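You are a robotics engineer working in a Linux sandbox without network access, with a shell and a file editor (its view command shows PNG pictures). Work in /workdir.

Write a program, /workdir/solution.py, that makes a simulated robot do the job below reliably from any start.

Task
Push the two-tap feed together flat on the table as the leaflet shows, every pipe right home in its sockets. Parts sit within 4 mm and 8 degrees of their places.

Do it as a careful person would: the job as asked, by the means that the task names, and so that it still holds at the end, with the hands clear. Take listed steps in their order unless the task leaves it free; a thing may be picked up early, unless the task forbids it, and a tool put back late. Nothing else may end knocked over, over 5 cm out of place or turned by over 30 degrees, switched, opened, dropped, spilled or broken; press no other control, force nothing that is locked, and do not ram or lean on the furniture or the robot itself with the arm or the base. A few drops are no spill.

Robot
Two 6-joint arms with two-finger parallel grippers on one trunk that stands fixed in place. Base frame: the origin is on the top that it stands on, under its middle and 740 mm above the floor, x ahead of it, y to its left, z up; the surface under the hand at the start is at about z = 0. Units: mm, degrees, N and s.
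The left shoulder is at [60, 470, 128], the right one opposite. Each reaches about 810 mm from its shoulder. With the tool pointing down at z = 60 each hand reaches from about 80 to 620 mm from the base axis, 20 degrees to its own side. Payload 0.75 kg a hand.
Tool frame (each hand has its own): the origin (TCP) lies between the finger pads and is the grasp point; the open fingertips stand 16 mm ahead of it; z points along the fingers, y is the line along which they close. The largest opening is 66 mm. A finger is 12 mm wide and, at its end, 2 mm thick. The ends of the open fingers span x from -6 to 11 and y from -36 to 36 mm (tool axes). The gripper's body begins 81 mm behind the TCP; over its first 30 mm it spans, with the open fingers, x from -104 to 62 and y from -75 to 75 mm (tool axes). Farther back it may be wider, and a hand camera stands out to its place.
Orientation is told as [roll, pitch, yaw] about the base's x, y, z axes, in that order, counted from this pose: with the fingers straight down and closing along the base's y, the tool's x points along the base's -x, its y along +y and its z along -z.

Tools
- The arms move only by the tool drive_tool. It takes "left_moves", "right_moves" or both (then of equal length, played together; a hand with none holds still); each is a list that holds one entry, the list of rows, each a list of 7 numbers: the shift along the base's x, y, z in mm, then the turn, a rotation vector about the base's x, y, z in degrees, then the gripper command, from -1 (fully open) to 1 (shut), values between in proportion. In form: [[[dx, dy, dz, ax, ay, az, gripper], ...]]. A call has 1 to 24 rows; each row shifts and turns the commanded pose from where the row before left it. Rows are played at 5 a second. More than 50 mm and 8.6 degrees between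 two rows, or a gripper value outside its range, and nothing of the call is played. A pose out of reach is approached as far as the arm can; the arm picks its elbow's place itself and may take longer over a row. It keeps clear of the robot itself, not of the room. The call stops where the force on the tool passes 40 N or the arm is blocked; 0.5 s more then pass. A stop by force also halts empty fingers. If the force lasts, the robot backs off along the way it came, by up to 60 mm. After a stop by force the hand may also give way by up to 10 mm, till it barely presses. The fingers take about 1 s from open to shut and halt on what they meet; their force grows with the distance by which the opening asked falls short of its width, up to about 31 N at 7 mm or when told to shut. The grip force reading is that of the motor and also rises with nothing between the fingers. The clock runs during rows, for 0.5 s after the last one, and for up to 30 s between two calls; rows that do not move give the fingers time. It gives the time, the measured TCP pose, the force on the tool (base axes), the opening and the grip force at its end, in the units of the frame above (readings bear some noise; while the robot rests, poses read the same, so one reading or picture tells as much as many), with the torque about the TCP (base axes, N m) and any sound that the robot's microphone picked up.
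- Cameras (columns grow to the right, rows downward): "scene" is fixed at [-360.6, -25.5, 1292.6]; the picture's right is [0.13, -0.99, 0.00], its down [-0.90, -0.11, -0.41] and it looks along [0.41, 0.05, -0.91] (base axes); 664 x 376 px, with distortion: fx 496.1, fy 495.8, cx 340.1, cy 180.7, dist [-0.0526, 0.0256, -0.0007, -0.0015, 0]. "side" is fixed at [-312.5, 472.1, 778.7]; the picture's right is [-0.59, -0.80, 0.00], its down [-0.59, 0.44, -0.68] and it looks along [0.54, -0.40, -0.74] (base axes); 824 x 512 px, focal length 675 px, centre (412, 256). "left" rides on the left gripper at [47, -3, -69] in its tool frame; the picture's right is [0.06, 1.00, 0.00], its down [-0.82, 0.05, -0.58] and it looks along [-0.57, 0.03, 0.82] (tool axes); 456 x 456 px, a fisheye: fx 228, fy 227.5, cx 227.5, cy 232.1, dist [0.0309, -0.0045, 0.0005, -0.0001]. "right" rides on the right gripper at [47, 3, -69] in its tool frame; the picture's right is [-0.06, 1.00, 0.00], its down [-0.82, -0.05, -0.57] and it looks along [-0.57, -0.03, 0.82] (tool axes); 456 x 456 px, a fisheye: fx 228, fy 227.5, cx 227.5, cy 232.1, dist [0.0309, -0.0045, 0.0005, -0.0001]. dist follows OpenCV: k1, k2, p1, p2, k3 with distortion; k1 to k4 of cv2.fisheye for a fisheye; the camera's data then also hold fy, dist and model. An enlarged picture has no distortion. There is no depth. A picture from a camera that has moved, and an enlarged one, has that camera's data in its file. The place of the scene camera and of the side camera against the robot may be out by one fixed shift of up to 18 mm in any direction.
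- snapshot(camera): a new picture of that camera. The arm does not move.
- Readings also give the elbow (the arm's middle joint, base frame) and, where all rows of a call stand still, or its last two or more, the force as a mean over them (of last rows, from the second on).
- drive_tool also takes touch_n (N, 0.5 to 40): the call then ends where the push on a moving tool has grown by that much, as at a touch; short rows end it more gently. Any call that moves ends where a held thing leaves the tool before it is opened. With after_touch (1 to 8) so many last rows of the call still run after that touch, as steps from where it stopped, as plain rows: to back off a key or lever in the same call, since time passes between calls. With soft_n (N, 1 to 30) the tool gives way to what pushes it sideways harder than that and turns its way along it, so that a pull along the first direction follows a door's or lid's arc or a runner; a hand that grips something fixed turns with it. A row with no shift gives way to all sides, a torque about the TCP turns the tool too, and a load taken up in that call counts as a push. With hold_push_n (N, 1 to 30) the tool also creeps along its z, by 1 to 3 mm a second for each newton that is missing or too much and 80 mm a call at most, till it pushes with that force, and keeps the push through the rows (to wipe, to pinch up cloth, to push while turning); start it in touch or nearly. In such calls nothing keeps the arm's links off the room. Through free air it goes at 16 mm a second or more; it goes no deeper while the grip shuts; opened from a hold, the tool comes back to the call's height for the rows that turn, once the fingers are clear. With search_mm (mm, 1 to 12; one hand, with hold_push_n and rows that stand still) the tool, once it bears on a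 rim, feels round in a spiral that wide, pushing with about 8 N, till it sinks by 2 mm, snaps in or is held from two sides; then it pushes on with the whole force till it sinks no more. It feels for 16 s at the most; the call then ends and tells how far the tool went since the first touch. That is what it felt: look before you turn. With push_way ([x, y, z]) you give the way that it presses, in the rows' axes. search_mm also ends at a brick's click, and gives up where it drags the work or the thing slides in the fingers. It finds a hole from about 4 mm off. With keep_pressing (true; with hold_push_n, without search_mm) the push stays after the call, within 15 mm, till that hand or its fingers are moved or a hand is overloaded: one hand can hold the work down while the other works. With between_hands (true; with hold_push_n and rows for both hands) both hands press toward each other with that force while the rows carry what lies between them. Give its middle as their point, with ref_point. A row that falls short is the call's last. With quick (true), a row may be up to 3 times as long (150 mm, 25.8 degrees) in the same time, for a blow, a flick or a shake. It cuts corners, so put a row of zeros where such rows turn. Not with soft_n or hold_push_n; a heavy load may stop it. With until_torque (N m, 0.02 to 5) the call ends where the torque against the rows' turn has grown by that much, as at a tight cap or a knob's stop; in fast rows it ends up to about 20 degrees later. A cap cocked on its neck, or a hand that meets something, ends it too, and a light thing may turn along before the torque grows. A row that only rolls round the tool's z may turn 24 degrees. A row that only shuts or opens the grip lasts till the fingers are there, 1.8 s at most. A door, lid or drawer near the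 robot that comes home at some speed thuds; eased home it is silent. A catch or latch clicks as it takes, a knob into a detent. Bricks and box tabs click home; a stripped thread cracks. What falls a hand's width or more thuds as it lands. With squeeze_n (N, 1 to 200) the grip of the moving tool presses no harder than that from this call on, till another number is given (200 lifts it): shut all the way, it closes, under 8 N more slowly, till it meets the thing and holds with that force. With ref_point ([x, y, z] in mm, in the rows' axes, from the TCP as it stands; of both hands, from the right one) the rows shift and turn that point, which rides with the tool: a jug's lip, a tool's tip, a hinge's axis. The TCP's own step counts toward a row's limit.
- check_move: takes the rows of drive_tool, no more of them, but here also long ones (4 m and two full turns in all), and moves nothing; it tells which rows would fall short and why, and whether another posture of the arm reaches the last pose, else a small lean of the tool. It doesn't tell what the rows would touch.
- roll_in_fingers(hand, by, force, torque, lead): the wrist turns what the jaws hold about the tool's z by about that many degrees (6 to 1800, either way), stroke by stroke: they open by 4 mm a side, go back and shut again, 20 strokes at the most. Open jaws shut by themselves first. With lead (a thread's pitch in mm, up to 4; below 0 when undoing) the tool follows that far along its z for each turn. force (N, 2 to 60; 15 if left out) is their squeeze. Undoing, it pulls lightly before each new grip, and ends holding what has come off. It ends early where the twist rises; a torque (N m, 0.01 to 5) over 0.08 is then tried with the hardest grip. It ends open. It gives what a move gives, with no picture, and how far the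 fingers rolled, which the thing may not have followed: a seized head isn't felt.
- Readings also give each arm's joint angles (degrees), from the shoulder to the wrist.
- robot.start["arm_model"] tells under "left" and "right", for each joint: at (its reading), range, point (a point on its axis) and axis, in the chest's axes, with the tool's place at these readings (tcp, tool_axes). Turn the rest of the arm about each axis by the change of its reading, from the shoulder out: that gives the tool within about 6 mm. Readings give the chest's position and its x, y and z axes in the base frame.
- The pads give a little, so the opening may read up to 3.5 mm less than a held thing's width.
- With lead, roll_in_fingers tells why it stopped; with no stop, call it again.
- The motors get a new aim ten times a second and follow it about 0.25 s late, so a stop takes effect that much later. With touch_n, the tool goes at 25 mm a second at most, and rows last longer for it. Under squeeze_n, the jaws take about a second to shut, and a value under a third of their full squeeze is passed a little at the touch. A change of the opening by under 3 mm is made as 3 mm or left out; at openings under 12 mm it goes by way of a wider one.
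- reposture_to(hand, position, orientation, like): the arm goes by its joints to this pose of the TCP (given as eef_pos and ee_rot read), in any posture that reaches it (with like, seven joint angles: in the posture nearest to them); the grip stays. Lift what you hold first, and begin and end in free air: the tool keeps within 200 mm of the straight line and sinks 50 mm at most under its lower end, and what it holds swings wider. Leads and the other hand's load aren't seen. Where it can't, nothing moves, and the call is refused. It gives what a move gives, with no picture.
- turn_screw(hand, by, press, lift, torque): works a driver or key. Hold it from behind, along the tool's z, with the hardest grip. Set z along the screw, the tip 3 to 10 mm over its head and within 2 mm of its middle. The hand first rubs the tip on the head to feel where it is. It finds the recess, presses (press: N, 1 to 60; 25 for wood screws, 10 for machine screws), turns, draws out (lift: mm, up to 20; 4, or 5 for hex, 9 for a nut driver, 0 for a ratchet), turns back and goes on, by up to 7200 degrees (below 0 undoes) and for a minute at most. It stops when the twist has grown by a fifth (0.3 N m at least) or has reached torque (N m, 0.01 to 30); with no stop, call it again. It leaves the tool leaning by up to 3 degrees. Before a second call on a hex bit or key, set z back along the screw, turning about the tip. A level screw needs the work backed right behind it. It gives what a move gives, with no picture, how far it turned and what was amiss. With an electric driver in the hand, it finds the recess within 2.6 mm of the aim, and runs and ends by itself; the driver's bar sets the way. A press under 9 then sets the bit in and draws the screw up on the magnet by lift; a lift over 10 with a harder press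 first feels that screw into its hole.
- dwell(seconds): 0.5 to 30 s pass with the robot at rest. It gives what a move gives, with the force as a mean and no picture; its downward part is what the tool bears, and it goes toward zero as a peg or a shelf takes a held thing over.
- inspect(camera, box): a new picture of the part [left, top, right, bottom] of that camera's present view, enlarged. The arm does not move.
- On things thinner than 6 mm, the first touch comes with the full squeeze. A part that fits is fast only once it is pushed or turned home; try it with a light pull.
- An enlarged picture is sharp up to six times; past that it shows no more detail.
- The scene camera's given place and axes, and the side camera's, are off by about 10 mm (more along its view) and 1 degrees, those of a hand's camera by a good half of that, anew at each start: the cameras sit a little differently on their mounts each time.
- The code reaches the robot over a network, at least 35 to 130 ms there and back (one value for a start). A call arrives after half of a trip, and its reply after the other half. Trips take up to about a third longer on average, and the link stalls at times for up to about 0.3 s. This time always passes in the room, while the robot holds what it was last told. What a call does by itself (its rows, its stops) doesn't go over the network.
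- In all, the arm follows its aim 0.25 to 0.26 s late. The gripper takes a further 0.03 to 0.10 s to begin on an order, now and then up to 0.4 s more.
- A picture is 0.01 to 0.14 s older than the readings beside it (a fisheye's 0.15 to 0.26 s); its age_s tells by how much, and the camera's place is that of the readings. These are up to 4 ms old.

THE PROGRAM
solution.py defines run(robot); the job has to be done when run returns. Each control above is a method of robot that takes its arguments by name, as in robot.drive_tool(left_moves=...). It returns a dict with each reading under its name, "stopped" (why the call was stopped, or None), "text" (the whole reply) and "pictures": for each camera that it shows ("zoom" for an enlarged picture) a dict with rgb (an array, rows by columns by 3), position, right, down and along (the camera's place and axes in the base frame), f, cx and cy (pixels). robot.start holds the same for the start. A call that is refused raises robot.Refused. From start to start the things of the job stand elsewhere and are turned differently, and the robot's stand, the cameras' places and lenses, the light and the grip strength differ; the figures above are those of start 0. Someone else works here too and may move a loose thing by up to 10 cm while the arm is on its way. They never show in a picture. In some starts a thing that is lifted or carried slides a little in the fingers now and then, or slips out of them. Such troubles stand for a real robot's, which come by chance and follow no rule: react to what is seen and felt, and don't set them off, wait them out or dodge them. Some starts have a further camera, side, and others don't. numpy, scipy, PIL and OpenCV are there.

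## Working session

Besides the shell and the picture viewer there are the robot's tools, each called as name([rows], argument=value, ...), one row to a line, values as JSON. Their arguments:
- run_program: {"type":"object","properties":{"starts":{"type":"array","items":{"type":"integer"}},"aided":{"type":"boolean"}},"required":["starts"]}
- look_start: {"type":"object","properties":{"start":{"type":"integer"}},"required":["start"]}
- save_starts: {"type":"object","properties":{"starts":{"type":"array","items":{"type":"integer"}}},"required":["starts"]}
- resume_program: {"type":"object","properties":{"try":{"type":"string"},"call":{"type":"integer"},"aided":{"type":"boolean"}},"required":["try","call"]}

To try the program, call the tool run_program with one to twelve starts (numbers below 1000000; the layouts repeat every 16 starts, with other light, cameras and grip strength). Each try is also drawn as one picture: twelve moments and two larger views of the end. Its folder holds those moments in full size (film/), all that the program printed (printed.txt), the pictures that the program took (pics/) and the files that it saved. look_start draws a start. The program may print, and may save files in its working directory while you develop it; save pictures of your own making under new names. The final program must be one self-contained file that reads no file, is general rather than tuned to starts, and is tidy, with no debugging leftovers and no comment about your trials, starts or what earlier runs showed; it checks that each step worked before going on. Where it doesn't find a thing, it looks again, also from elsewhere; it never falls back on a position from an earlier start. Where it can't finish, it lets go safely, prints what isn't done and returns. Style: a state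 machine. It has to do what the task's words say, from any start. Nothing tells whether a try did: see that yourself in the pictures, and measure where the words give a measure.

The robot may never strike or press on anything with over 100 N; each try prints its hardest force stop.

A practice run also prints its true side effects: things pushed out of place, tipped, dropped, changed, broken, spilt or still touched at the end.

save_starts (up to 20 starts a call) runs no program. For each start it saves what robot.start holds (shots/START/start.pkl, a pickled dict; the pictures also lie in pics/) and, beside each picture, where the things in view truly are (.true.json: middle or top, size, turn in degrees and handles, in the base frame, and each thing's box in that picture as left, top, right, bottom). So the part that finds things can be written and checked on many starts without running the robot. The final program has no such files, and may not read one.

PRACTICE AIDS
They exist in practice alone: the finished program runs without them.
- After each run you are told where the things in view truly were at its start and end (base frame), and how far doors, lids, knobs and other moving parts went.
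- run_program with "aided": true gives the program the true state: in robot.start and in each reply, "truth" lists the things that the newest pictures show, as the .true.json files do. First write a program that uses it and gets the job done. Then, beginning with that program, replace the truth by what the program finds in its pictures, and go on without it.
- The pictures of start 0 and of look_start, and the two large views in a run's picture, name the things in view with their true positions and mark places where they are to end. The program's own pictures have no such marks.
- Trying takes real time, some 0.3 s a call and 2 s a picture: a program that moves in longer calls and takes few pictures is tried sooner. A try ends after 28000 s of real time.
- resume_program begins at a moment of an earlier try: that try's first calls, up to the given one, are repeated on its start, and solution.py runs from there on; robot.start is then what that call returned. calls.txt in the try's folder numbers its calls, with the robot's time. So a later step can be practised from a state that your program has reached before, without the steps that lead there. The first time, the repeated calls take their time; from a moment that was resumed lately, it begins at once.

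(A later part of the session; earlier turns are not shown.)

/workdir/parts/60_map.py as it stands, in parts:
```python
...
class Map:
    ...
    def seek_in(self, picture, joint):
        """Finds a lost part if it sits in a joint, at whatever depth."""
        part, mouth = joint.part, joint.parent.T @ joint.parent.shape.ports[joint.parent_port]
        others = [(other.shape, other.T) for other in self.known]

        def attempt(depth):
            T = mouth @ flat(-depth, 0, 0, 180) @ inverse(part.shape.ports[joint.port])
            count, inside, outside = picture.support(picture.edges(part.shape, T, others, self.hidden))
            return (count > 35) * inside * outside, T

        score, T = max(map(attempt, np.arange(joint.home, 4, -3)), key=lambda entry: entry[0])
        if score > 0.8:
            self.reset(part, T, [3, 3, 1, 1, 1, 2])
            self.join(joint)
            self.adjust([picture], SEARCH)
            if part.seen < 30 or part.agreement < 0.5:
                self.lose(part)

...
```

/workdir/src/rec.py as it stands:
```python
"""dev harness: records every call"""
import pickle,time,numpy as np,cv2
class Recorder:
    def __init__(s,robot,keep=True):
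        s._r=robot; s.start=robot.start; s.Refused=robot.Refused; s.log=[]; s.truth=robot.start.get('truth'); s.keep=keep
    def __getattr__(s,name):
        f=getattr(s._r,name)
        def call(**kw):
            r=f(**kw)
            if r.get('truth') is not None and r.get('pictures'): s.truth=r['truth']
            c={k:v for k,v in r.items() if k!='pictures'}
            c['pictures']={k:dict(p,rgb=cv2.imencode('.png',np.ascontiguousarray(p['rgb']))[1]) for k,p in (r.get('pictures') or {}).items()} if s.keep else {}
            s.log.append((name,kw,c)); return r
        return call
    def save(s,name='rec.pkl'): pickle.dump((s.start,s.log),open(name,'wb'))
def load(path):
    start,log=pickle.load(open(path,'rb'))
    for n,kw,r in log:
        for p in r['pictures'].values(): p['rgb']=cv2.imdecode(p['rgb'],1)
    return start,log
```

```bash
cd /workdir && cat parts/70_planning.py parts/80_rig.py
```

```text
# ---------------------------------------------------------------- planning

HOVER, LEAD_IN, TRAVEL_ROOM, TIGHTEST = 65.0, 12.0, 15.0, -6.0
FIXED_BALLS = np.vstack([MAST_BALLS, COLUMN_BALLS, PLINTH_BALLS]) + [0, 0, 0, 6]
FINGERS = 2 * len(FINGER_BALLS)


class Setback(Exception):
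    """Something did not go as planned; the job goes on from what is then seen."""


def above(T, distance=HOVER):
    return T @ frame(-distance * EZ)


def resting(arm):
    return arm.joints_to(frame((230, 345 * arm.side, 175), tool_axes(-60 * arm.side, 10)))


class Grip:
    """An arm's hold across a part, `back` mm behind one of its ports; facing 0 looks out of that port."""

    def __init__(self, arm, shape, port, back, facing, lean, spare=10, roll=0):
        self.arm, self.port, self.opening = arm, port, 2 * (shape.radius + spare)
        self.T = (shape.ports[port] @ frame(-back * EX, rot(roll * EX) @ tool_axes(facing, lean))
                  @ frame((-PAD_X, 0, shape.radius - 21 - abs(roll) / 7)))


def carrying_grips(arms, shape):
    """All ways to carry a part, the most upright first."""
    ports = range(len(shape.ports))
    middle = [(0, shape.reach)] if shape.is_pipe or shape is SOCKET else [(port, 15) for port in ports]
    ends = [(port, 18 if shape.is_pipe else 9) for port in ports]
    kinds = [(middle, 10, 0)] + [(middle + ends, 5, roll) for roll in (0, 12, -12, 22, -22, 30, -30)]
    return [Grip(arm, shape, port, back, facing, lean, spare, roll) for places, spare, roll in kinds
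            for lean in (0, 15, -15, 30) for port, back in places for facing in (0, 180) for arm in arms]


class Step:
    """One part of the leaflet: where it goes, against the tee's frame, and what is held while it goes on."""

    def __init__(self, name, shape, side=0, port=0, parent=None, parent_port=0, steady=None):
        self.name, self.shape, self.side, self.port = name, shape, side, port
        self.parent, self.parent_port, self.steady = parent, parent_port, steady
        self.part, self.place, self.depth = None, np.eye(4), 0.0
        if parent:
            self.depth = shape.depths[port] + parent.shape.depths[parent_port]
            mouth = parent.place @ parent.shape.ports[parent_port]
            self.place = mouth @ flat(-self.depth, 0, 0, 180) @ inverse(shape.ports[port])

    def backed_off(self, distance):
        return shifted(self.place, -distance * (self.place @ self.shape.ports[self.port])[:3, 0])

    def shortfall(self, part):
        """How far a part, with the pipe between it and the steadied fitting, is from being home."""
        place = self.steady.part.T @ inverse(self.steady.place) @ self.place
        return (place - part.T)[:3, 3] @ (place @ self.shape.ports[self.port])[:3, 0]

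    def holds(self, arms):
        """Pairs of a grip that pushes the part on and a grip that steadies the feed, the best first."""
        back = 2 * self.shape.reach - 20 if self.shape.is_pipe else 11 if self.shape is ELBOW else 24
        for lean, other_lean, other_back in [(25, 25, 15), (25, 32, 9), (17, 32, 9), (10, 36, 7)]:
            for arm, other in (arms, arms[::-1]):
                if self.side * arm.side >= 0:
                    port = self.steady.port if self.steady.parent else int(other.side > 0)
                    yield (Grip(arm, self.shape, self.port, back, 0, lean),
                           Grip(other, self.steady.shape, port, other_back, 180, other_lean))


def leaflet_steps():
    sides = {"left": 1, "right": -1}
    tee = Step("tee", TEE)
    runs = [Step(f"{name} long pipe", LONG_PIPE, side, 0, tee, int(side > 0), tee) for name, side in sides.items()]
    elbows = [Step(f"{name} elbow", ELBOW, run.side, int(run.side > 0), run, 1, tee) for name, run in zip(sides, runs)]
    drops = [Step(f"{name} short pipe", SHORT_PIPE, elbow.side, 0, elbow, 1 - elbow.port, elbow)
             for name, elbow in zip(sides, elbows)]
    sockets = [Step(f"{name} socket", SOCKET, drop.side, 0, drop, 1, drop.parent) for name, drop in zip(sides, drops)]
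    return [tee, *runs, *elbows, *drops, *sockets, Step("branch pipe", SHORT_PIPE, 0, 0, tee, 2, tee)]


class Planner:
    """Finds grips, places and routes that keep clear of the robot, the leaflet and the parts."""

    def __init__(self, world):
        self.map, self.arms, self.random = world, world.arms, np.random.default_rng(0)
        self.table, self.shunned = (-400, 700), []

    def other(self, arm):
        return self.arms[arm is self.arms[0]]

    def obstacles(self, arm, but=(), at_rest=False):
        other = self.other(arm)
        return np.vstack([FIXED_BALLS, other.balls(resting(other) if at_rest else None) + [0, 0, 0, 3]]
                         + [part.balls for part in self.map.known if part not in but and part.arm is not arm])

    def room(self, arm, joints, opening, obstacles, load=NO_BALLS, floor=-np.inf):
        """The distance to spare round an arm and its load. There may be a wall behind the leaflet."""
        stretch = 2 * (np.minimum(joints - JOINT_RANGE[:, 0], JOINT_RANGE[:, 1] - joints).min() + 1)
        if stretch < -8:
            return stretch
        balls = np.vstack([arm.balls(joints, opening), placed(arm.tool_at(joints), load)])
        heights = balls[:, 2] - balls[:, 3]
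        return min(stretch, gaps(balls, obstacles).min(), heights.min() - floor,
                   heights[FINGERS:FINGERS + len(PALM_BALLS)].min() - 34,
                   (self.on_table(balls.T) - balls[:, 3]).min() + Leaflet.DEPTH,
                   self.map.leaflet.gap(balls) - 12 if self.map.leaflet else np.inf)

    def has_room(self, grip, T, obstacles, spare):
        return all(self.room(grip.arm, grip.arm.joints_to(above(T @ grip.T, height)), grip.opening, obstacles) > spare
                   for height in (0, HOVER, 15, 35))

    def can_take(self, grip, T, obstacles, spare=2.0):
        """Whether a grip has room on a part at T, and has not failed to get there before."""
        failed = any(arm is grip.arm and length(difference(T @ grip.T, pose)) < 8 for arm, pose in self.shunned)
        return not failed and self.has_room(grip, T, obstacles, spare)

    def route(self, arm, goal):
        """Joint angles that lead through free air to the joint angles `goal`."""
        obstacles, start = self.obstacles(arm), arm.joints
        load = placed(arm.held.local, arm.held.shape.balls) if arm.held else NO_BALLS
        opening = max(arm.opening, (1 - arm.grip) * FULL_OPENING / 2)
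        ends = [(q, self.room(arm, q, opening, obstacles, load, 32)) for q in (start, goal)]

        def travel(a, b):
            return length((a - b) * [8, 8, 6, 3, 3, 2])

        def free(q):
            needed = min([TRAVEL_ROOM] + [room - 2 + 0.08 * travel(q, end) for end, room in ends])
            return self.room(arm, q, opening, obstacles, load, 32) > needed

        for attempt in range(600 if ends[1][1] > TIGHTEST - 3 else 0):
            spread, path = 15 + 0.25 * attempt, [goal]
            if attempt:
                offset = spread * (self.random.normal(size=3) * [1, 1, 0.4] + 0.8 * EZ)
                shares = np.sort(self.random.uniform(-0.3, 1.3, 2)).clip(0, 1)
                path = [arm.joints_to(shifted(arm.tool_at(start + share * (goal - start)), offset))
                        for share in shares] + path
            if all(map(free, path)) and all(free(q) for a, b in zip([start] + path, path)
                                            for q in np.linspace(a, b, int(travel(a, b) / 20) + 2)[1:-1]):
                return path
        raise Setback(f"no free way for the {arm.name} arm")

    def hands_for(self, step, origin):
        """The room to spare and the two grips with which a step is best done."""
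        options = []
        for grip, steady in step.holds(self.arms):
            holding = origin @ step.steady.place @ steady.T
            poses = [origin @ step.backed_off(distance) @ grip.T for distance in (-4, step.depth + LEAD_IN)]
            rooms = []
            for T in (holding, above(holding)):
                joints = steady.arm.joints_to(T)
                others = np.vstack([FIXED_BALLS, steady.arm.balls(joints, steady.opening)])
                rooms += [self.room(steady.arm, joints, steady.opening, FIXED_BALLS)]
                rooms += [self.room(grip.arm, grip.arm.joints_to(pose), grip.opening, others)
                          for pose in poses + [above(pose) for pose in poses]]
            options.append((min(rooms), grip, steady))
            if min(rooms) > 4:
                break
        return max(options, key=lambda option: option[0])

    def choose_origin(self, steps):
        """The place for the tee, on the table between the arms, that leaves the hands most room."""

        def merit(origin):
            rooms = [min(self.hands_for(step, origin)[0], 8) for step in steps[1:]]
            return (sum(rooms) + 5 * min(rooms) - 0.05 * abs(origin[0, 3] - 150)
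                    + min(0, self.on_table(origin[:2, 3])))

        return max((flat(x, 0, FITTING_RADIUS, -90) for x in range(110, 241, 10)), key=merit)

    def note_table(self):
        standing = np.concatenate([part.balls[:, 0] for part in self.map.known] + [[0, self.map.leaflet.T[0, 3]]])
        self.table = standing.min(), standing.max()

    def on_table(self, point):
        """How far a point lies within the strip on which things were seen to stand."""
        return np.minimum(point[0] - self.table[0], self.table[1] - point[0])

    def zone(self, step, origin):
        """Balls that cover what a step's part and the fingers pass through."""
        if step.parent is None:
            return placed(origin, step.shape.balls)
        _, grip, steady = self.hands_for(step, origin)
        places = [origin @ step.backed_off(distance) for distance in (0, step.depth + LEAD_IN)]
        hands = [(grip, T) for T in places] + [(steady, origin @ step.steady.place)]
        return np.vstack([placed(T, step.shape.balls) for T in places]
                         + [arm_balls(T @ hold.T, T[:3, 3], hold.opening)[:FINGERS] for hold, T in hands])

    def fitting_grips(self, step, origin):
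        """The grips with which a part can be brought to its place."""
        if step.parent is None:
            return [grip for grip in carrying_grips(self.arms, TEE)[:36] if self.can_take(grip, origin, FIXED_BALLS)]
        grip = self.hands_for(step, origin)[1]
        turned = copy.copy(grip)
        turned.T, turned.port = flat(0, 0, 0, 180) @ grip.T, 1
        return [grip, turned] if step.shape.is_pipe else [grip]

    def first_fit(self, grips, part, T):
        """The first of the grips that can take the part if it lies at T."""
        obstacles = {arm: self.obstacles(arm, [part], at_rest=True) for arm in self.arms}
        return next((grip for grip in grips if self.can_take(grip, T, obstacles[grip.arm])), None)

    def transfer(self, part, zone, near, next_grips=None):
        """A grip, of the nearer arm if it can be, and a place to which it can carry a part; or None."""
        for spare in (2, -2, TIGHTEST):
            choices = [self.usable_grips(arm, part, spare) for arm in self.arms[::1 if part.T[1, 3] > 0 else -1]]
            if any(choices):
                break
        return next(filter(None, (self.find_place(part, grips, zone, near, next_grips) for grips in choices)), None)

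    def usable_grips(self, arm, part, spare):
        obstacles = self.obstacles(arm, [part], at_rest=True)
        grips = (grip for grip in carrying_grips([arm], part.shape) if self.can_take(grip, part.T, obstacles, spare))
        return list(itertools.islice(grips, 4))

    def find_place(self, part, grips, zone, near, next_grips=None, spare=5):
        """One of the grips and a free place outside `zone`, from where one of `next_grips` can take the part."""
        obstacles = {arm: self.obstacles(arm, [part], at_rest=True) for arm in self.arms}
        taken = np.vstack([zone + [0, 0, 0, 28], FIXED_BALLS + [0, 0, 0, 25]]
                          + [other.balls + [0, 0, 0, 26] for other in self.map.known if other is not part])
        spots = [spot for spot in itertools.product(range(-100, 400, 20), range(-380, 381, 20))
                 if grips and self.on_table(spot) > 12 and gaps(np.array([[*spot, 16, 13]]), taken).min() > 0]
        for spot in sorted(spots, key=lambda spot: length(near[:2] - spot)):
            for turn in sorted(range(-180, 180, 30), key=abs):
                T = flat(*spot, part.shape.radius, heading(part.T[:3, 0]) + turn)
                balls = placed(T, part.shape.balls)
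                if (gaps(balls, taken).min() < 0 or self.map.leaflet.gap(balls) < 45
                        or self.on_table(balls.T).min() < -5):
                    continue
                if next_grips is None or any(self.can_take(grip, T, obstacles[grip.arm], 8) for grip in next_grips):
                    for grip in grips:
                        if self.can_take(grip, T, obstacles[grip.arm], spare):
                            return grip, T
        return None

    def view_of(self, arm, point, height):
        """Joint angles, near the present ones, at which the camera looks down on a point; or None."""
        obstacles = self.obstacles(arm, at_rest=True)
        views = [arm.joints_to(frame(np.r_[point[:2], height] - back * toward(facing), tool_axes(facing, lean)))
                 for facing in range(0, 360, 30) for back, lean in ((55, 25), (-70, 10))]
        views.sort(key=lambda joints: np.abs(joints - arm.joints).sum())
        return next((joints for joints in views if self.room(arm, joints, FULL_OPENING, obstacles) > 12), None)


# ---------------------------------------------------------------- moving, looking, taking and letting go

class Rig:
    """Moves the arms and looks through their cameras, keeping the map up to date."""

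    def __init__(self, robot):
        self.robot = robot
        self.arms = [Arm(name, index, robot.start) for index, name in enumerate(("left", "right"))]
        self.map = Map(self.arms)
        self.planner = Planner(self.map)

    def play(self, rows, **options):
        """Plays each given arm's rows, all together."""
        count = max(map(len, rows.values()))
        rows = {arm: own + [arm.still()] * (count - len(own)) for arm, own in rows.items()}
        for first in range(0, count, 24):
            try:
                reply = self.robot.drive_tool(**options, **{arm.name + "_moves": [own[first:first + 24]]
                                                            for arm, own in rows.items()})
                trouble = reply["stopped"] or next((key for key in reply if "out of reach" in key), None)
            except self.robot.Refused as refusal:
                reply, trouble = self.robot.dwell(seconds=0.5), refusal
            for arm in self.arms:
                arm.read(reply)
                if arm.held and arm.opening < 2 * arm.held.shape.radius - 8:
                    part = self.map.detach(arm)
                    trouble = f"the {part.shape.name} has left the {arm.name} hand"
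                    if not part.fitted:
                        self.map.lose(part)
            if trouble:
                for arm in rows:
                    arm.command = arm.joints
                raise Setback(f"a move was cut short: {trouble}")

    def follow(self, arm, path, pace):
        self.play({arm: arm.rows(path, pace)})
        arm.learn()

    def travel(self, arm, joints):
        if np.abs(joints - arm.joints).max() > 1:
            self.follow(arm, self.planner.route(arm, joints), 35)

    def rest(self, arm):
        if np.abs(resting(arm) - arm.joints).max() > 4:
            self.travel(arm, resting(arm))

    def reach(self, arm, T, tolerance=1.5, tries=3, pace=18):
        """Goes straight to T, in several tries if need be; returns by how much it is still missed."""
        for _ in range(tries):
            self.follow(arm, [arm.joints_to(T)], pace)
            miss = difference(T, arm.tool)
            miss = max(length(miss[:3]), length(miss[3:]))
            if miss < tolerance or miss > 15:
                break
        return miss

    def press(self, paths, pace):
        """Leads tools through poses that they may be kept from; the push grows only with the way that is left."""
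        self.play({arm: arm.rows([arm.joints_to(T) for T in poses], pace) for arm, poses in paths.items()})

    def relax(self, *arms):
        """Takes the strain out of arms that have been pushing."""
        self.play({arm: arm.rows_to(arm.joints - arm.sag) for arm in arms})

    def shoot(self, arm):
        shot = self.robot.snapshot(camera=arm.name)["pictures"][arm.name]
        arm.read_picture(shot)
        picture = Picture(shot, arm)
        picture.classify(self.map.hidden)
        return picture

    def look(self, *arms, search=SEARCH):
        pictures = [self.shoot(arm) for arm in arms]
        self.map.observe(pictures, search=search)
        return pictures

    def look_at(self, arm, point, height):
        """Looks down on a point of the table, if the arm can get there; returns the pictures taken."""
        joints = self.planner.view_of(arm, point, height)
        if joints is None:
            return []
        self.rest(self.planner.other(arm))
        self.travel(arm, joints)
        return self.look(arm)

    def take(self, grip, part):
        """Makes sure from above that a part is still there, and shuts the fingers on it."""
        arm, name, planned = grip.arm, part.shape.name, part.T
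        arm.open_to(grip.opening)
        for height in (HOVER, HOVER - 15):
            self.travel(arm, arm.joints_to(above(part.T @ grip.T, height)))
            self.look(arm)
            if part.local is None or length(difference(part.T, planned)) > 20:
                raise Setback(f"the {name} is not where it was")
            if part.seen > 15 and part.agreement > 0.3:
                break
        else:
            raise Setback(f"the {name} is not clearly seen")
        if part.loose and not self.planner.has_room(grip, part.T, self.planner.obstacles(arm, [part]), TIGHTEST - 1):
            raise Setback(f"there is no room for the fingers round the {name}")
        pose = part.T @ grip.T
        self.planner.shunned.append((arm, pose))
        if self.reach(arm, above(pose, 32), 4, 2) > 12 or self.reach(arm, pose) > 3 and self.reach(arm, pose, 3) > 4:
            raise Setback(f"the fingers did not get down to the {name}")
        self.planner.shunned.pop()
        arm.open_to(0)
        self.play({arm: [arm.still()]})
        if abs(arm.opening + 1.2 - 2 * part.shape.radius) > 2.8:
            raise Setback(f"the fingers missed the {name}")
        self.map.attach(part, arm)

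    def rise(self, *arms):
        self.play({arm: arm.rows([arm.joints_to(above(arm.tool))], 18) for arm in arms})
        for arm in arms:
            arm.learn()

    def open_fingers(self, arm):
        if arm.held:
            self.map.detach(arm)
        arm.open_to(np.clip(arm.opening + 16, 46, FULL_OPENING))
        self.play({arm: [arm.still()]})

    def let_go(self, *arms):
        for arm in arms:
            self.open_fingers(arm)
        self.rise(*arms)

    def carry_to(self, arm, T):
        """Takes what an arm holds through the air, and looks whether it has slid in the fingers."""
        self.travel(arm, arm.joints_to(T))
        self.map.blur(arm.held, SLIDE_SPREAD)
        self.look(arm)

    def put(self, grip, T):
        """Lays what an arm holds on the table at T."""
        arm, part, pose = grip.arm, grip.arm.held, T @ grip.T
        self.carry_to(arm, above(pose))
        balls = placed(pose @ part.local, part.shape.balls)
        lowest = (balls[:, 2] - balls[:, 3]).min()
        pose = shifted(pose, np.r_[(T - pose @ part.local)[:2, 3], max(-0.5 - lowest, -3)])
        if gaps(placed(T, part.shape.balls), self.planner.obstacles(arm)).min() < 5:
            raise Setback(f"the place for the {part.shape.name} is not free")
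        self.reach(arm, above(pose, 15), tries=1)
        self.reach(arm, pose, 2.5, 2)
        self.let_go(arm)
        self.look(arm)
```

```bash
cd /workdir && cat parts/90_job.py
```

```text
# ---------------------------------------------------------------- the job, as a state machine

VIEWS = np.array([(230, 200, 215, 180, 20), (200, 260, 190, 100, 25), (230, 200, 190, 0, 25),
                  (230, 130, 180, -50, 25), (200, 130, 170, -130, 25), (170, 230, 170, -150, 25)], float)
WIGGLE = 0.8 * np.array([(0, 0), (1, 0), (0, 1), (-1, 0), (0, -1)])
ENTRY_HEIGHTS = (0.5, -1.5, 2.5, -3, 0.5, -1.5, 4, -3, 1.5)
MOST_OFFSET, MOST_SHORTFALL, MOST_SLIDE = 3.5, 3.0, 8.0
MOST_STATES, MOST_SETBACKS, MOST_NUDGES, MOST_RETURNS = 600, 30, 14, 4


class Job:
    """Each state is a method that returns the next state. After a Setback the next state is `recover`."""

    def __init__(self, robot):
        self.rig = Rig(robot)
        self.map, self.planner, self.arms = self.rig.map, self.rig.planner, self.rig.arms
        self.steps = leaflet_steps()
        self.origin = self.chosen_origin = None
        self.step = self.part = self.grip = self.steady = self.goal = self.joint = self.mouth = None
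        self.setbacks = self.tries = self.nudges = self.returns = 0
        self.checked = False

    def run(self, state):
        for _ in range(MOST_STATES):
            try:
                state = state()
            except Setback as setback:
                print("Setback:", setback)
                self.setbacks += 1
                state = self.recover
            if state is None or self.setbacks > MOST_SETBACKS:
                break
        self.finish()

    @property
    def waiting(self):
        return [step for step in self.steps if step.part is None]

    def decide(self):
        """Chooses what to do next from what the map shows."""
        if not all(arm.calibrated for arm in self.arms):
            return self.calibrate
        if self.map.leaflet is None:
            return self.survey
        if self.origin is None:
            self.planner.note_table()
        self.note_progress()
        if self.map.lost:
            return self.search
        self.locate_feed()
        if any(part.standing for part in self.map.known):
            return self.topple
        if not self.waiting:
            return self.inspect
        self.step = step = self.waiting[0]
        if self.has_drifted():
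            return self.slide_back
        grips = self.planner.fitting_grips(step, self.origin)
        options = [(self.planner.first_fit(grips, part, part.T), part)
                   for part in self.map.known if part.loose and part.shape is step.shape]
        if not options:
            raise Setback(f"there is no loose part for the {step.name}")
        self.grip, self.part = min(options, key=lambda option: (option[0] is None, -step.side * option[1].T[1, 3]))
        self.goal = self.origin
        if self.in_the_way(20):
            return self.clear
        if self.grip is None:
            return self.relay
        return self.fetch if step.parent else self.carry

    def note_progress(self):
        """A step is done when the map has a part in its joint."""
        for step in self.steps[1:]:
            step.part = next((joint.part for joint in self.map.joints
                              if joint.parent is step.parent.part and joint.parent_port == step.parent_port), None)
        self.checked = self.checked and not self.waiting

    def locate_feed(self):
        """The feed's frame is chosen freely at first; from the first joint on it is the tee's own."""
        tee = self.map.parts[0]
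        if self.origin is None:
            self.origin = self.chosen_origin = self.planner.choose_origin(self.steps)
        if self.map.joints:
            self.origin = flat(*tee.T[:2, 3], FITTING_RADIUS, heading(tee.T[:3, 0]))
        else:
            miss = difference(tee.T, self.origin)
            self.steps[0].part = tee if length(miss[:2]) < 7 and abs(miss[5]) < 4 else None

    def has_drifted(self):
        """Whether the pushes have shifted the feed so far that the next step is short of room."""
        if not self.map.joints or self.returns == MOST_RETURNS:
            return False
        now, then = (self.planner.hands_for(self.step, origin)[0] for origin in (self.origin, self.chosen_origin))
        return now < min(-2, then - 3)

    def in_the_way(self, margin):
        zone, used = self.planner.zone(self.step, self.origin), (self.part, self.steps[0].part)
        return [part for part in self.map.known
                if part.loose and part not in used and gaps(part.balls, zone).min() < margin]

    def kept_free(self, steps):
        return np.vstack([NO_BALLS] + [self.planner.zone(step, self.origin) for step in steps])

    # ------------------------------------------------------------ finding things

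    def view(self, arm, view):
        x, y, z, facing, lean = view + self.planner.random.normal(0, 6, 5) * bool(self.setbacks)
        self.rig.travel(arm, arm.joints_to(frame((x, y * arm.side, z), tool_axes(facing * arm.side, lean))))

    def calibrate(self):
        """Finds where each camera sits on its hand, and how far the hands are from where they are read."""
        pictures = []
        for view in VIEWS:
            for arm in sorted(self.arms, key=lambda arm: -arm.side * arm.tool[1, 3]):
                self.view(arm, view)
                pictures.append(self.rig.shoot(arm))
        for arm in self.arms:
            mount = find_mount(arm, [picture for picture in pictures if picture.arm is arm])
            if mount is None:
                raise Setback(f"the {arm.name} fingertips were not found in the pictures")
            arm.mount, arm.calibrated = mount, True
        for start in (50, 15):
            self.map.align(pictures, start)
        return self.decide

    def survey(self):
        """Finds the leaflet and the parts."""
        pictures = []
        for view in VIEWS[::-1]:
            for arm in self.arms:
                self.view(arm, view)
                pictures += self.rig.look(arm)
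        self.map.leaflet = Leaflet.find(pictures)
        if self.map.leaflet is None:
            raise Setback("the leaflet was not found")
        return self.decide

    def search(self):
        """Looks for a missing part round where it was last seen, and then farther and farther away."""
        part = self.map.lost[0]
        centre, spread = ((150, 0, 0), 150) if part.last_place is None else (part.last_place, 0)
        for attempt in range(14):
            point = centre + (spread + 20 * attempt) * self.planner.random.normal(size=3)
            point[:2] = np.clip(point[0], *self.planner.table), np.clip(point[1], -420, 420)
            for picture in self.rig.look_at(self.arms[int(point[1] < 0)], point, 130):
                for step in self.waiting:
                    if part.local is None and step.shape is part.shape and step.parent and step.parent.part:
                        self.map.seek_in(picture, Joint(part, step.port, step.parent.part, step.parent_port))
                self.map.seek_lost(picture)
            if part.local is not None:
                return self.decide
        raise Setback(f"a {part.shape.name} was not found")

    # ------------------------------------------------------------ moving loose parts

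    def clear(self):
        """Plans to move a part out of the way, if it can be to where it is easy to take later."""
        for part in self.in_the_way(20):
            uses = [step for step in self.waiting if step.shape is part.shape and step.side * part.T[1, 3] >= 0]
            wishes = [(self.waiting, self.planner.fitting_grips(step, self.origin)) for step in uses[:1]]
            for steps, next_grips in wishes + [(self.waiting, None), ([self.step], None)]:
                plan = self.planner.transfer(part, self.kept_free(steps), part.T[:3, 3], next_grips)
                if plan:
                    self.part, (self.grip, self.goal) = part, plan
                    return self.carry
        raise Setback(f"there is no room for the {self.step.name}")

    def relay(self):
        """Plans to move the next part to where it can be taken with the grip that fits it."""
        step = self.step
        near = (self.origin @ step.backed_off(60) if step.parent else self.origin)[:3, 3]
        plan = (self.planner.transfer(self.part, NO_BALLS, near, self.planner.fitting_grips(step, self.origin))
                or self.planner.transfer(self.part, placed(self.part.T, step.shape.balls), near))
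        if not plan:
            raise Setback(f"the {step.name} cannot be taken where it lies")
        self.grip, self.goal = plan
        return self.carry

    def topple(self):
        """Takes a part that has fallen on its end, and puts it down so far tilted that it settles on its side."""
        self.part = part = next(part for part in self.map.known if part.standing)
        back, facing = (14, 180) if (part.T @ part.shape.ports[0])[2, 0] > 0 else (2 * part.shape.reach - 14, 0)
        for turn, arm in itertools.product(range(0, 360, 30), self.arms):
            T = stepped(part.T, np.r_[0, 0, 0, turn * EZ])
            steep, self.grip = (Grip(arm, part.shape, 0, back, facing, lean) for lean in (50, 25))
            if self.planner.first_fit([steep], part, T):
                part.local = T
                self.rig.rest(self.planner.other(arm))
                self.rig.take(steep, part)
                self.rig.rise(arm)
                return self.lay_down
        raise Setback(f"the standing {part.shape.name} cannot be taken")

    def carry(self):
        """Moves a loose part to another place."""
        self.rig.rest(self.planner.other(self.grip.arm))
        self.rig.take(self.grip, self.part)
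        self.rig.rise(self.grip.arm)
        self.rig.put(self.grip, self.goal)
        return self.decide

    # ------------------------------------------------------------ making a joint

    def aim(self, depth, aside=(0, 0)):
        """The pushing hand's pose with the part in line with the joint and `depth` mm into it."""
        port = self.step.steady.part.T @ self.mouth
        axis = -port[:3, 0]
        across = unit(np.cross(EZ, axis))
        own = frame(port[:3, 3], np.column_stack([axis, across, np.cross(axis, across)])) @ frame((depth, *aside))
        return own @ inverse(self.part.local @ self.part.shape.ports[self.joint.port])

    @property
    def entry_height(self):
        """How far above the joint's axis the present try aims. A long pipe's end looks higher than it is."""
        return ENTRY_HEIGHTS[self.tries] - 2 * (self.joint.parent.shape is LONG_PIPE)

    def look_at_joint(self):
        """Measures the joint with both cameras, and notes where its mouth is against the steadied fitting."""
        for search in (SEARCH, WIDE_SEARCH):
            self.rig.look(self.grip.arm, self.steady.arm, search=search)
            if self.joint.parent.local is None:
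                break
            if all(part.seen > 4 and part.agreement > 0.2 for part in (self.part, self.joint.parent)):
                self.mouth = inverse(self.step.steady.part.T) @ self.joint.frames()[1]
                return self.joint.state()
            for part in (self.part, self.step.steady.part):
                self.map.blur(part, SLIDE_SPREAD)
        raise Setback(f"the joint of the {self.step.name} is not clearly seen")

    def fetch(self):
        """Picks up the next part with the grip that will push it on, and brings it above its joint."""
        arm, step, part = self.grip.arm, self.step, self.part
        _, pushing, self.steady = self.planner.hands_for(step, self.origin)
        self.rig.rest(self.steady.arm)
        self.rig.take(self.grip, part)
        if self.grip.port != step.port:
            part.local = part.local @ flat(0, 0, 0, 180)
        self.rig.rise(arm)
        self.joint, self.tries = Joint(part, step.port, step.parent.part, step.parent_port), 0
        self.rig.carry_to(arm, above(self.origin @ step.backed_off(step.depth + LEAD_IN) @ inverse(part.local)))
        slide = difference(inverse(part.local), pushing.T)
        if max(length(slide[:3]), length(slide[3:])) > MOST_SLIDE:
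            raise Setback(f"the {step.name} has slid in the fingers")
        return self.hold

    def hold(self):
        """Steadies the feed with the other hand, and lowers the part before its joint."""
        part = self.step.steady.part
        if part.local is None or length(difference(part.T, self.origin @ self.step.steady.place)) > 20:
            raise Setback(f"the {part.shape.name} is not where it was")
        self.rig.take(self.steady, part)
        self.raise_mouth()
        if self.in_the_way(2):
            raise Setback(f"something lies in the way of the {self.step.name}")
        self.rig.reach(self.grip.arm, self.aim(-LEAD_IN), 3.0, 2)
        return self.line_up

    def raise_mouth(self):
        """Lifts and tips the steadied fitting till a pipe's end is high enough for a fitting to go over it."""
        arm, height = self.steady.arm, 15 if self.part.shape.is_pipe else max(21, 19 - self.entry_height)
        for _ in range(3):
            self.look_at_joint()
            port = self.joint.frames()[1]
            missing = min(height - port[2, 3], 7)
            if missing < 1.2:
                break
            tip = np.degrees(0.6 * missing / max((port - arm.tool)[:3, 3] @ port[:3, 0], 60))
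            self.rig.reach(arm, stepped(arm.tool, np.r_[0.4 * missing * EZ, tip * np.cross(port[:3, 0], EZ)]), 1.2, 2)

    def line_up(self):
        """Brings the part in line with the joint, just short of it."""
        _, offset, turn = self.look_at_joint()
        for _ in range(4):
            if length(offset) > 15:
                break
            self.rig.reach(self.grip.arm, self.aim(-4), 1.4, 2, 5)
            _, offset, turn = self.look_at_joint()
            if length(offset) < 2.5 and length(turn) < 2:
                break
        if length(offset) > 5:
            raise Setback(f"the {self.step.name} does not come in line")
        return self.enter

    def enter(self):
        """Wiggles the part in by a few millimetres, allowing each time for how it has strayed."""
        arm, depth, aside = self.grip.arm, 0.0, np.array([0, self.entry_height])
        self.rig.reach(arm, self.aim(-1.5, aside), 1.2, 2, 2)
        for _ in range(3):
            goal, axis = self.aim(depth + 6.5, aside), self.joint.frames()[0][:3, 0]
            self.rig.press({arm: [self.aim(depth + 3.5, aside + wiggle) for wiggle in WIGGLE] + [goal]}, 2)
            arm.learn_across(goal, axis)
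            depth = self.look_at_joint()[0]
            if depth > 3.2:
                return self.slide_on
        return self.back_off

    def back_off(self):
        """Draws the part back for a try at another height, since heights are hard to see from above."""
        self.tries += 1
        if self.tries == len(ENTRY_HEIGHTS):
            raise Setback(f"the {self.step.name} does not go on")
        self.rig.reach(self.grip.arm, self.aim(-7), 2.0, 2, 5)
        self.raise_mouth()
        return self.line_up

    def slide_on(self):
        """Slides the part on in strokes. Where it binds, it is wiggled and the other hand leans against it."""
        arm, other = self.grip.arm, self.steady.arm
        anchor, axis, lean = other.tool, self.joint.frames()[0][:3, 0], 0.0
        for _ in range(8):
            if self.step.shortfall(self.part) < 8:
                break
            lean = np.clip(lean + 1.5 * (other.tool - anchor)[:3, 3] @ axis, 0, 30)
            depth = self.joint.state()[0] + min(self.step.shortfall(self.part) - 5, 9) + lean / 2
            wiggles = [self.aim(depth, 2 * wiggle) for wiggle in WIGGLE[1:] if lean > 3]
            self.rig.press({arm: wiggles + [self.aim(depth)], other: [shifted(anchor, -lean * axis)]}, 4)
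        return self.push

    def push(self):
        """Pushes the part home, and harder each time that the pictures show it short."""
        arm, step = self.grip.arm, self.step
        for beyond in (3.5, 4.5, 6):
            self.rig.press({arm: [self.aim(self.joint.state()[0] + step.shortfall(self.part) + beyond)]}, 3)
            self.rig.relax(arm, self.steady.arm)
            self.look_at_joint()
            if step.shortfall(self.part) < 1.0:
                break
        if step.shortfall(self.part) > 4:
            raise Setback(f"the {step.name} does not go home")
        return self.release

    def release(self):
        self.map.join(self.joint)
        self.rig.let_go(self.steady.arm, self.grip.arm)
        self.rig.look(*self.arms)
        return self.decide

    # ------------------------------------------------------------ checking the feed, and setting it right

    @property
    def ends(self):
        """The steps whose parts can be seen whole: the fittings and the branch pipe."""
        return [step for step in self.steps
                if step.part and step.part.fitted and (not step.shape.is_pipe or step.side == 0)]

    def faults(self, margin=0.0):
        """The parts that are not home, or not in their places against the tee."""
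        return [step for step in self.ends[1:] if step.shortfall(step.part) > MOST_SHORTFALL - margin
                or length((step.part.T - self.origin @ step.place)[:2, 3]) > MOST_OFFSET - margin]

    def correction(self, step):
        """The shift and turn that bring a part to its place in the frame that suits the whole feed best."""
        places, spots = np.array([(end.place[:3, 3], end.part.T[:3, 3]) for end in self.ends]).transpose(1, 0, 2)
        a, b = places - places.mean(0), spots - spots.mean(0)
        R = rot(heading((np.sum(a * b), np.cross(a, b)[:, 2].sum())) * EZ)
        best = frame(spots.mean(0) - R @ places.mean(0), R)
        if step.parent and step.shortfall(step.part) > 1.2:
            axis = (best @ step.place @ step.shape.ports[step.port])[:3, 0]
            best = shifted(best, axis * (step.shortfall(step.part) - (best @ step.place - step.part.T)[:3, 3] @ axis))
        return difference(best @ step.place, step.part.T) * [1, 1, 0, 0, 0, 1]

    def misfit(self, step):
        """How far a part is from its place, its turn counted by what it does to the parts beyond."""
        miss = self.correction(step)
        return length(miss[:2]) + {TEE: 130, ELBOW: 25}.get(step.shape, 0) * np.radians(abs(miss[5]))

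    def inspect(self):
        """Measures the whole feed, and chooses a part to nudge if anything is amiss."""
        for arm in self.arms:
            for x, y in ((115, -45), (30, 15)):
                self.rig.look_at(arm, apply(self.origin, (-x * arm.side, y, 0)), 90)
        if self.map.lost:
            return self.decide
        self.locate_feed()
        self.checked = True
        if not self.faults(1.3 * (1 - self.nudges / MOST_NUDGES)) or self.nudges == MOST_NUDGES:
            return None
        self.step = max(self.ends, key=self.misfit)
        return self.nudge

    def take_fitted(self, step):
        """Takes hold of a part of the feed, and returns the arm that has it."""
        _, pushing, steady = self.planner.hands_for(step if step.parent else self.steps[-1], self.origin)
        self.part, self.grip = step.part, pushing if step.parent else steady
        self.rig.rest(self.planner.other(self.grip.arm))
        self.rig.take(self.grip, self.part)
        return self.grip.arm

    def drag(self, by):
        self.rig.reach(self.grip.arm, stepped(self.part.T, by) @ inverse(self.part.local), tries=1, pace=3)

    def nudge(self):
        """Moves a fitted part to its place."""
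        self.nudges, self.checked = self.nudges + 1, False
        arm = self.take_fitted(self.step)
        for _ in range(3):
            self.rig.look(arm)
            if self.misfit(self.step) < 1.2:
                break
            self.drag(self.correction(self.step))
        self.rig.let_go(arm)
        return self.decide

    def slide_back(self):
        """Slides the feed by its tee toward the place chosen for it, as far as the loose parts allow."""
        self.returns += 1
        arm = self.take_fitted(self.steps[0])
        for _ in range(8):
            self.rig.look(arm)
            way = difference(self.chosen_origin, self.part.T) * [1, 1, 0, 0, 0, 1]
            size = length(way[:2]) + 2 * abs(way[5])
            feed = np.vstack([part.balls for part in self.map.known if part.fitted])
            loose = np.vstack([FIXED_BALLS] + [part.balls for part in self.map.known if part.loose])
            if size < 3 or gaps(feed + np.r_[8 * unit(way[:3]), 0], loose).min() < 6:
                break
            self.drag(way * min(1, 8 / size))
        self.rig.let_go(arm)
        self.rig.look(arm)
        return self.decide

    # ------------------------------------------------------------ setbacks and the end

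    def recover(self):
        """Leaves a part in its joint if it is well in, else draws it back; then frees the hands and lifts them."""
        carrier = self.grip.arm if self.grip and self.grip.arm.held and not self.part.fitted else None
        if carrier and self.joint and self.joint.part is self.part and self.joint.parent.local is not None:
            depth, offset, _ = self.joint.state()
            if depth > 10 and length(offset) < 6:
                self.map.join(self.joint)
                carrier = None
            elif depth > -5 and length(offset) < 10:
                back = -(depth + LEAD_IN) * self.joint.frames()[0][:3, 0]
                self.rig.reach(carrier, shifted(carrier.tool, back), 3.0, 2, 5)
        self.joint = None
        for arm in self.arms:
            if arm is not carrier and arm.grip > -1:
                self.rig.open_fingers(arm)
            if arm.tool[2, 3] < 55:
                self.rig.rise(arm)
        return self.lay_down if carrier else self.decide

    def lay_down(self):
        """Puts the part that is still in the hand on a free place."""
        for zone, spare in ((self.kept_free(self.waiting), 5), (NO_BALLS, 5), (NO_BALLS, TIGHTEST)):
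            plan = self.planner.find_place(self.part, [self.grip], zone, self.part.T[:3, 3], spare=spare)
            if plan:
                self.rig.rest(self.planner.other(self.grip.arm))
                self.rig.put(*plan)
                return self.decide
        raise Setback(f"there is no place for the {self.part.shape.name}")

    def finish(self):
        """Leaves the hands empty and clear, and tells what is not done."""
        for _ in range(3):
            try:
                if self.recover() == self.lay_down:
                    self.lay_down()
                for arm in self.arms:
                    self.rig.rest(arm)
                break
            except Setback as setback:
                print("Setback:", setback)
        self.note_progress()
        undone = [f"the {step.name} is not fitted" for step in self.waiting]
        if self.checked:
            undone += [f"the {step.name} is not right in its place" for step in self.faults()]
        elif not undone:
            undone = ["the feed has not been measured"]
        print("Not done: " + "; ".join(undone) if undone else "The feed is together.")


def run(robot):
    job = Job(robot)
    job.run(job.decide)
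```

```bash
cd /workdir && cat tmp/r5213b.py && cat src/harness.py && cat src/score.py && cat src/show.sh && ls runs | tail -20
```

```text
import sys,traceback; sys.path[:0]=['src','tmp']
import harness,fromfiles as ff,dv,numpy as np,cv2,pickle,copy
F=harness.program(); run='039_start5213'
job=ff.surveyed(F,run); M=job.map
ff.assembled(F,job,F.flat(192.5,2.7,16,-89)); job.rig.robot=None; job.pics=None
def pic(M,n,s):
    o=M.arms[n=='left']; o.joints=F.resting(o); p=ff.picture(F,M,n,s); M.observe([p],F.SEARCH); return p
for k,n,s in ff.shots(run,714,722): pic(M,n,s)
blob=pickle.dumps(job)
for i,ks in ((-2,(747,752,765,773,794)),(-3,(749,761,769,778,785,787,791))):
    out=[]
    for k in ks:
        _,n,s=ff.shots(run,k,k)[0]
        job=pickle.loads(blob); M=job.map; st=job.steps[i]; part=st.part; M.lose(part); job.note_progress(); p=pic(M,n,s); job.note_progress()
        par=st.parent; t='pipe %.0f'%par.shortfall(par.part) if par.part else 'pipe lost'
        if part.local is None and par.part: M.seek_in(p,F.Joint(part,st.port,par.part,st.parent_port))
        job.note_progress(); out.append('%d:%s %s |'%(k,t,'%.1f'%st.shortfall(part) if st.part else '-' if part.local is None else 'LOOSE'))
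    print(st.name,*out)
"""development wrapper round the program: logs, checkpoints, overlays, resume"""
import sys,os,glob,pickle,copyreg,time,importlib,traceback,gzip
import numpy as np,cv2
sys.path[:0]=['/workdir/src','/workdir/tmp']
import rec,dv
def program(text=None):
    import types
    m=types.ModuleType('feed'); sys.modules['feed']=m
    src=text or ''.join(open(f).read() for f in sorted(glob.glob('/workdir/parts/*.py')))
    open('/workdir/tmp/feed_cat.py','w').write(src)
    exec(compile(src,'/workdir/tmp/feed_cat.py','exec'),m.__dict__)
    copyreg.pickle(m.Shape,lambda s:(shape_named,(s.name,)))
    return m
def shape_named(n): return [s for s in sys.modules['feed'].KIT if s.name==n][0]
def dump(job):
    r=job.rig.robot; job.rig.robot=None
    try: return pickle.dumps(job)
    finally: job.rig.robot=r
def joint_text(j):
    d,o,t=j.state(); return 'depth %.1f off %s turn %s'%(d,o,t)
def feed_text(F,job):
    tee=job.steps[0].part
    if tee is None or tee.local is None: return ''
    o=F.flat(*tee.T[:2,3],16,F.heading(tee.T[:3,0])); out='tee %s %.1f '%(o[:2,3],F.heading(o[:3,0]))
    for s in job.steps[1:]:
        if s.part is not None and s.part.local is not None and s.steady.part is not None and s.steady.part.local is not None and (not s.shape.is_pipe or not any(c.parent is s and c.part for c in job.steps)):
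            d=F.difference(F.inverse(o)@s.part.T,s.place); out+=' %s %.1f(%.1f,%.1f,%.1f)'%(''.join(w[0] for w in s.name.split()),s.shortfall(s.part),d[0],d[1],d[5])
    return out
def instrument(F,R,verbose=1,stop=None,save=True):
    """prints states and looks; keeps checkpoints"""
    R.points=[]; R.looks=0; R.job=None; t0=time.time()
    def wrap(name):
        f=getattr(F.Job,name)
        def g(self):
            R.job=self; R.points.append((len(R.log),name,dump(self)))
            print('[%d] %s %s %s %s  (%.0fs)'%(len(R.log),name.upper(),self.step.name if self.step else '',self.part.shape.name if self.part else '',self.grip.arm.name if self.grip else '',time.time()-t0),feed_text(F,self) if name in('decide','finish','nudge') else '')
            if stop and stop(self,name): return None
            return f(self)
        g.__name__=name; setattr(F.Job,name,g)
    for n in STATES:
        if hasattr(F.Job,n): wrap(n)
    look=F.Rig.look
    def look2(self,*arms,**kw):
        pics=look(self,*arms,**kw); job=R.job; M=self.map
        if save:
            os.makedirs('ov',exist_ok=True)
            for k,p in enumerate(pics): cv2.imwrite('ov/%04d_%s.jpg'%(len(R.log)-len(pics)+k,p.arm.name),dv.overlay(M,p,2,gamma=.8))
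        if verbose>0:
            s='   look %d %s'%(len(R.log),'+'.join(a.name[0] for a in arms))
            if job.part is not None and job.part.local is not None:
                s+=' seen %d/%.2f'%(job.part.seen,job.part.agreement)
                if job.joint and job.joint.part is job.part and job.part.arm and job.joint.parent.local is not None: s+=' '+joint_text(job.joint)+' z %.1f'%job.joint.frames()[1][2,3]+' par %d/%.2f'%(job.joint.parent.seen,job.joint.parent.agreement)
                elif R.truth: s+=' err %s'%dv.part_error(job.part,R.truth)
            print(s,'known',len(M.known))
        return pics
    F.Rig.look=look2
    if verbose>1:
        follow=F.Rig.follow
        def follow2(self,arm,path,pace):
            follow(self,arm,path,pace); r=R.log[-1][2]
            print('     move %d %s n=%d miss %s F %s'%(len(R.log),arm.name[0],len(path),F.difference(arm.tool,arm.tool_at(path[-1])),np.array(r[arm.name+'_contact_force'])))
        F.Rig.follow=follow2
STATES='calibrate survey decide search clear relay topple carry fetch hold line_up enter back_off slide_on push release finish recover inspect nudge slide_back lay_down'.split()
def run(robot,verbose=1,stop=None,resume=None,patch=None,text=None):
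    F=program(text); R=rec.Recorder(robot); out=sys.stdout; sys.stdout=open('log.txt','w'); t0=time.time()
    if patch: patch(F,R)
    instrument(F,R,verbose,stop)
    try:
        if resume:
            path,call=resume; _,name,blob=[p for p in pickle.load(gzip.open(path+'/points.pkl')) if p[0]==call][-1]
            job=pickle.loads(blob); job.rig.robot=R; R.log+=[('pad',{},{'pictures':{}})]*call; job.run(getattr(job,name))
        else: F.run(R)
    except Exception: print(traceback.format_exc())
    finally:
        R.save(); pickle.dump(R.points,gzip.open('points.pkl','wb',1))
        job=R.job; M=job.map
        line='END %ds calls %d setbacks %d nudges %d known %d %s'%(time.time()-t0,len(R.log),job.setbacks,job.nudges,len(M.known),feed_text(F,job)); print(line)
        if R.truth:
            import judge; things=[]
            for cam in [c for c in('scene','side','left','right') if c in robot.start['pictures'] or c=='scene']:
                things+=[t for t in robot.snapshot(camera=cam)['truth'] if not any(t['centre']==u['centre'] for u in things)]
            print(judge.judge(things))
        sys.stdout.close(); sys.stdout=out
        L=[l for l in open('log.txt').read().split('\n') if l and l[0] not in '[ ']
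        print('\n'.join(l[:260] for l in (L if len(L)<9 else L[:4]+['...']+L[-4:])))
"""score.py: lines 'name teeyaw x y x y ...' with the ten parts' centres in the order of the reply"""
import sys; sys.path.insert(0,'/workdir/src')
from judge import judge
N=['feed tee','long pipe','feed elbow','short pipe','brass-ended socket','long pipe','feed elbow','short pipe','brass-ended socket','short pipe']
for l in sys.stdin:
    w=l.split()
    if w:
        v=list(map(float,w[1:])); print(w[0],judge([dict(name=n,centre=[v[1+2*i],v[2+2*i],16],yaw=v[0]) for i,n in enumerate(N)]).replace(' z (16, 16)',''))
#!/bin/bash
# show.sh run from to [m]: log lines between two call numbers (m: with moves)
python - "$@" <<'P'
import sys,re
run,a,b=sys.argv[1],int(sys.argv[2]),int(sys.argv[3]); m=len(sys.argv)>4; k=0
for l in open(f'/workdir/runs/{run}/log.txt'):
    g=re.match(r'\[(\d+)\]|\s+(?:look|move) (\d+)',l)
    if g: k=int(g.group(1) or g.group(2))
    if a<=k<=b and (m or 'move' not in l[:10]): print(re.sub(r'\s+',' ',l).replace('[ ','[').replace(' known 10','').strip()[:200])
P
035_start30
036_start4101
037_start30
038_start5200
038_start5201
038_start5202
038_start5203
038_start5204
038_start5205
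038_start5206
038_start5207
039_start5208
039_start5209
039_start5210
039_start5211
039_start5212
039_start5213
039_start5214
039_start5215
045_start4
```

```bash
cd /workdir && export OMP_NUM_THREADS=1 && cp -r parts tmp/parts_e25 && time python tmp/r5213b.py && sed -i 's/np.arange(joint.home, 4, -3)/np.arange(joint.home + 15, 4, -3)/' parts/60_map.py && time python tmp/r5213b.py
```

```text
right socket 747:pipe 0 1.5 | 752:pipe 13 - | 765:pipe 11 - | 773:pipe 13 - | 794:pipe 6 - |
left socket 749:pipe 13 - | 761:pipe 14 - | 769:pipe 11 - | 778:pipe 15 - | 785:pipe 14 - | 787:pipe 15 - | 791:pipe 6 - |
right socket 747:pipe 0 0.2 | 752:pipe 13 - | 765:pipe 11 - | 773:pipe 13 - | 794:pipe 6 - |
left socket 749:pipe 13 - | 761:pipe 14 - | 769:pipe 11 - | 778:pipe 15 - | 785:pipe 14 - | 787:pipe 15 - | 791:pipe 6 3.6 |
real	0m14.662s
user	0m14.350s
sys	0m0.187s

real	0m15.660s
user	0m15.323s
sys	0m0.218s
```

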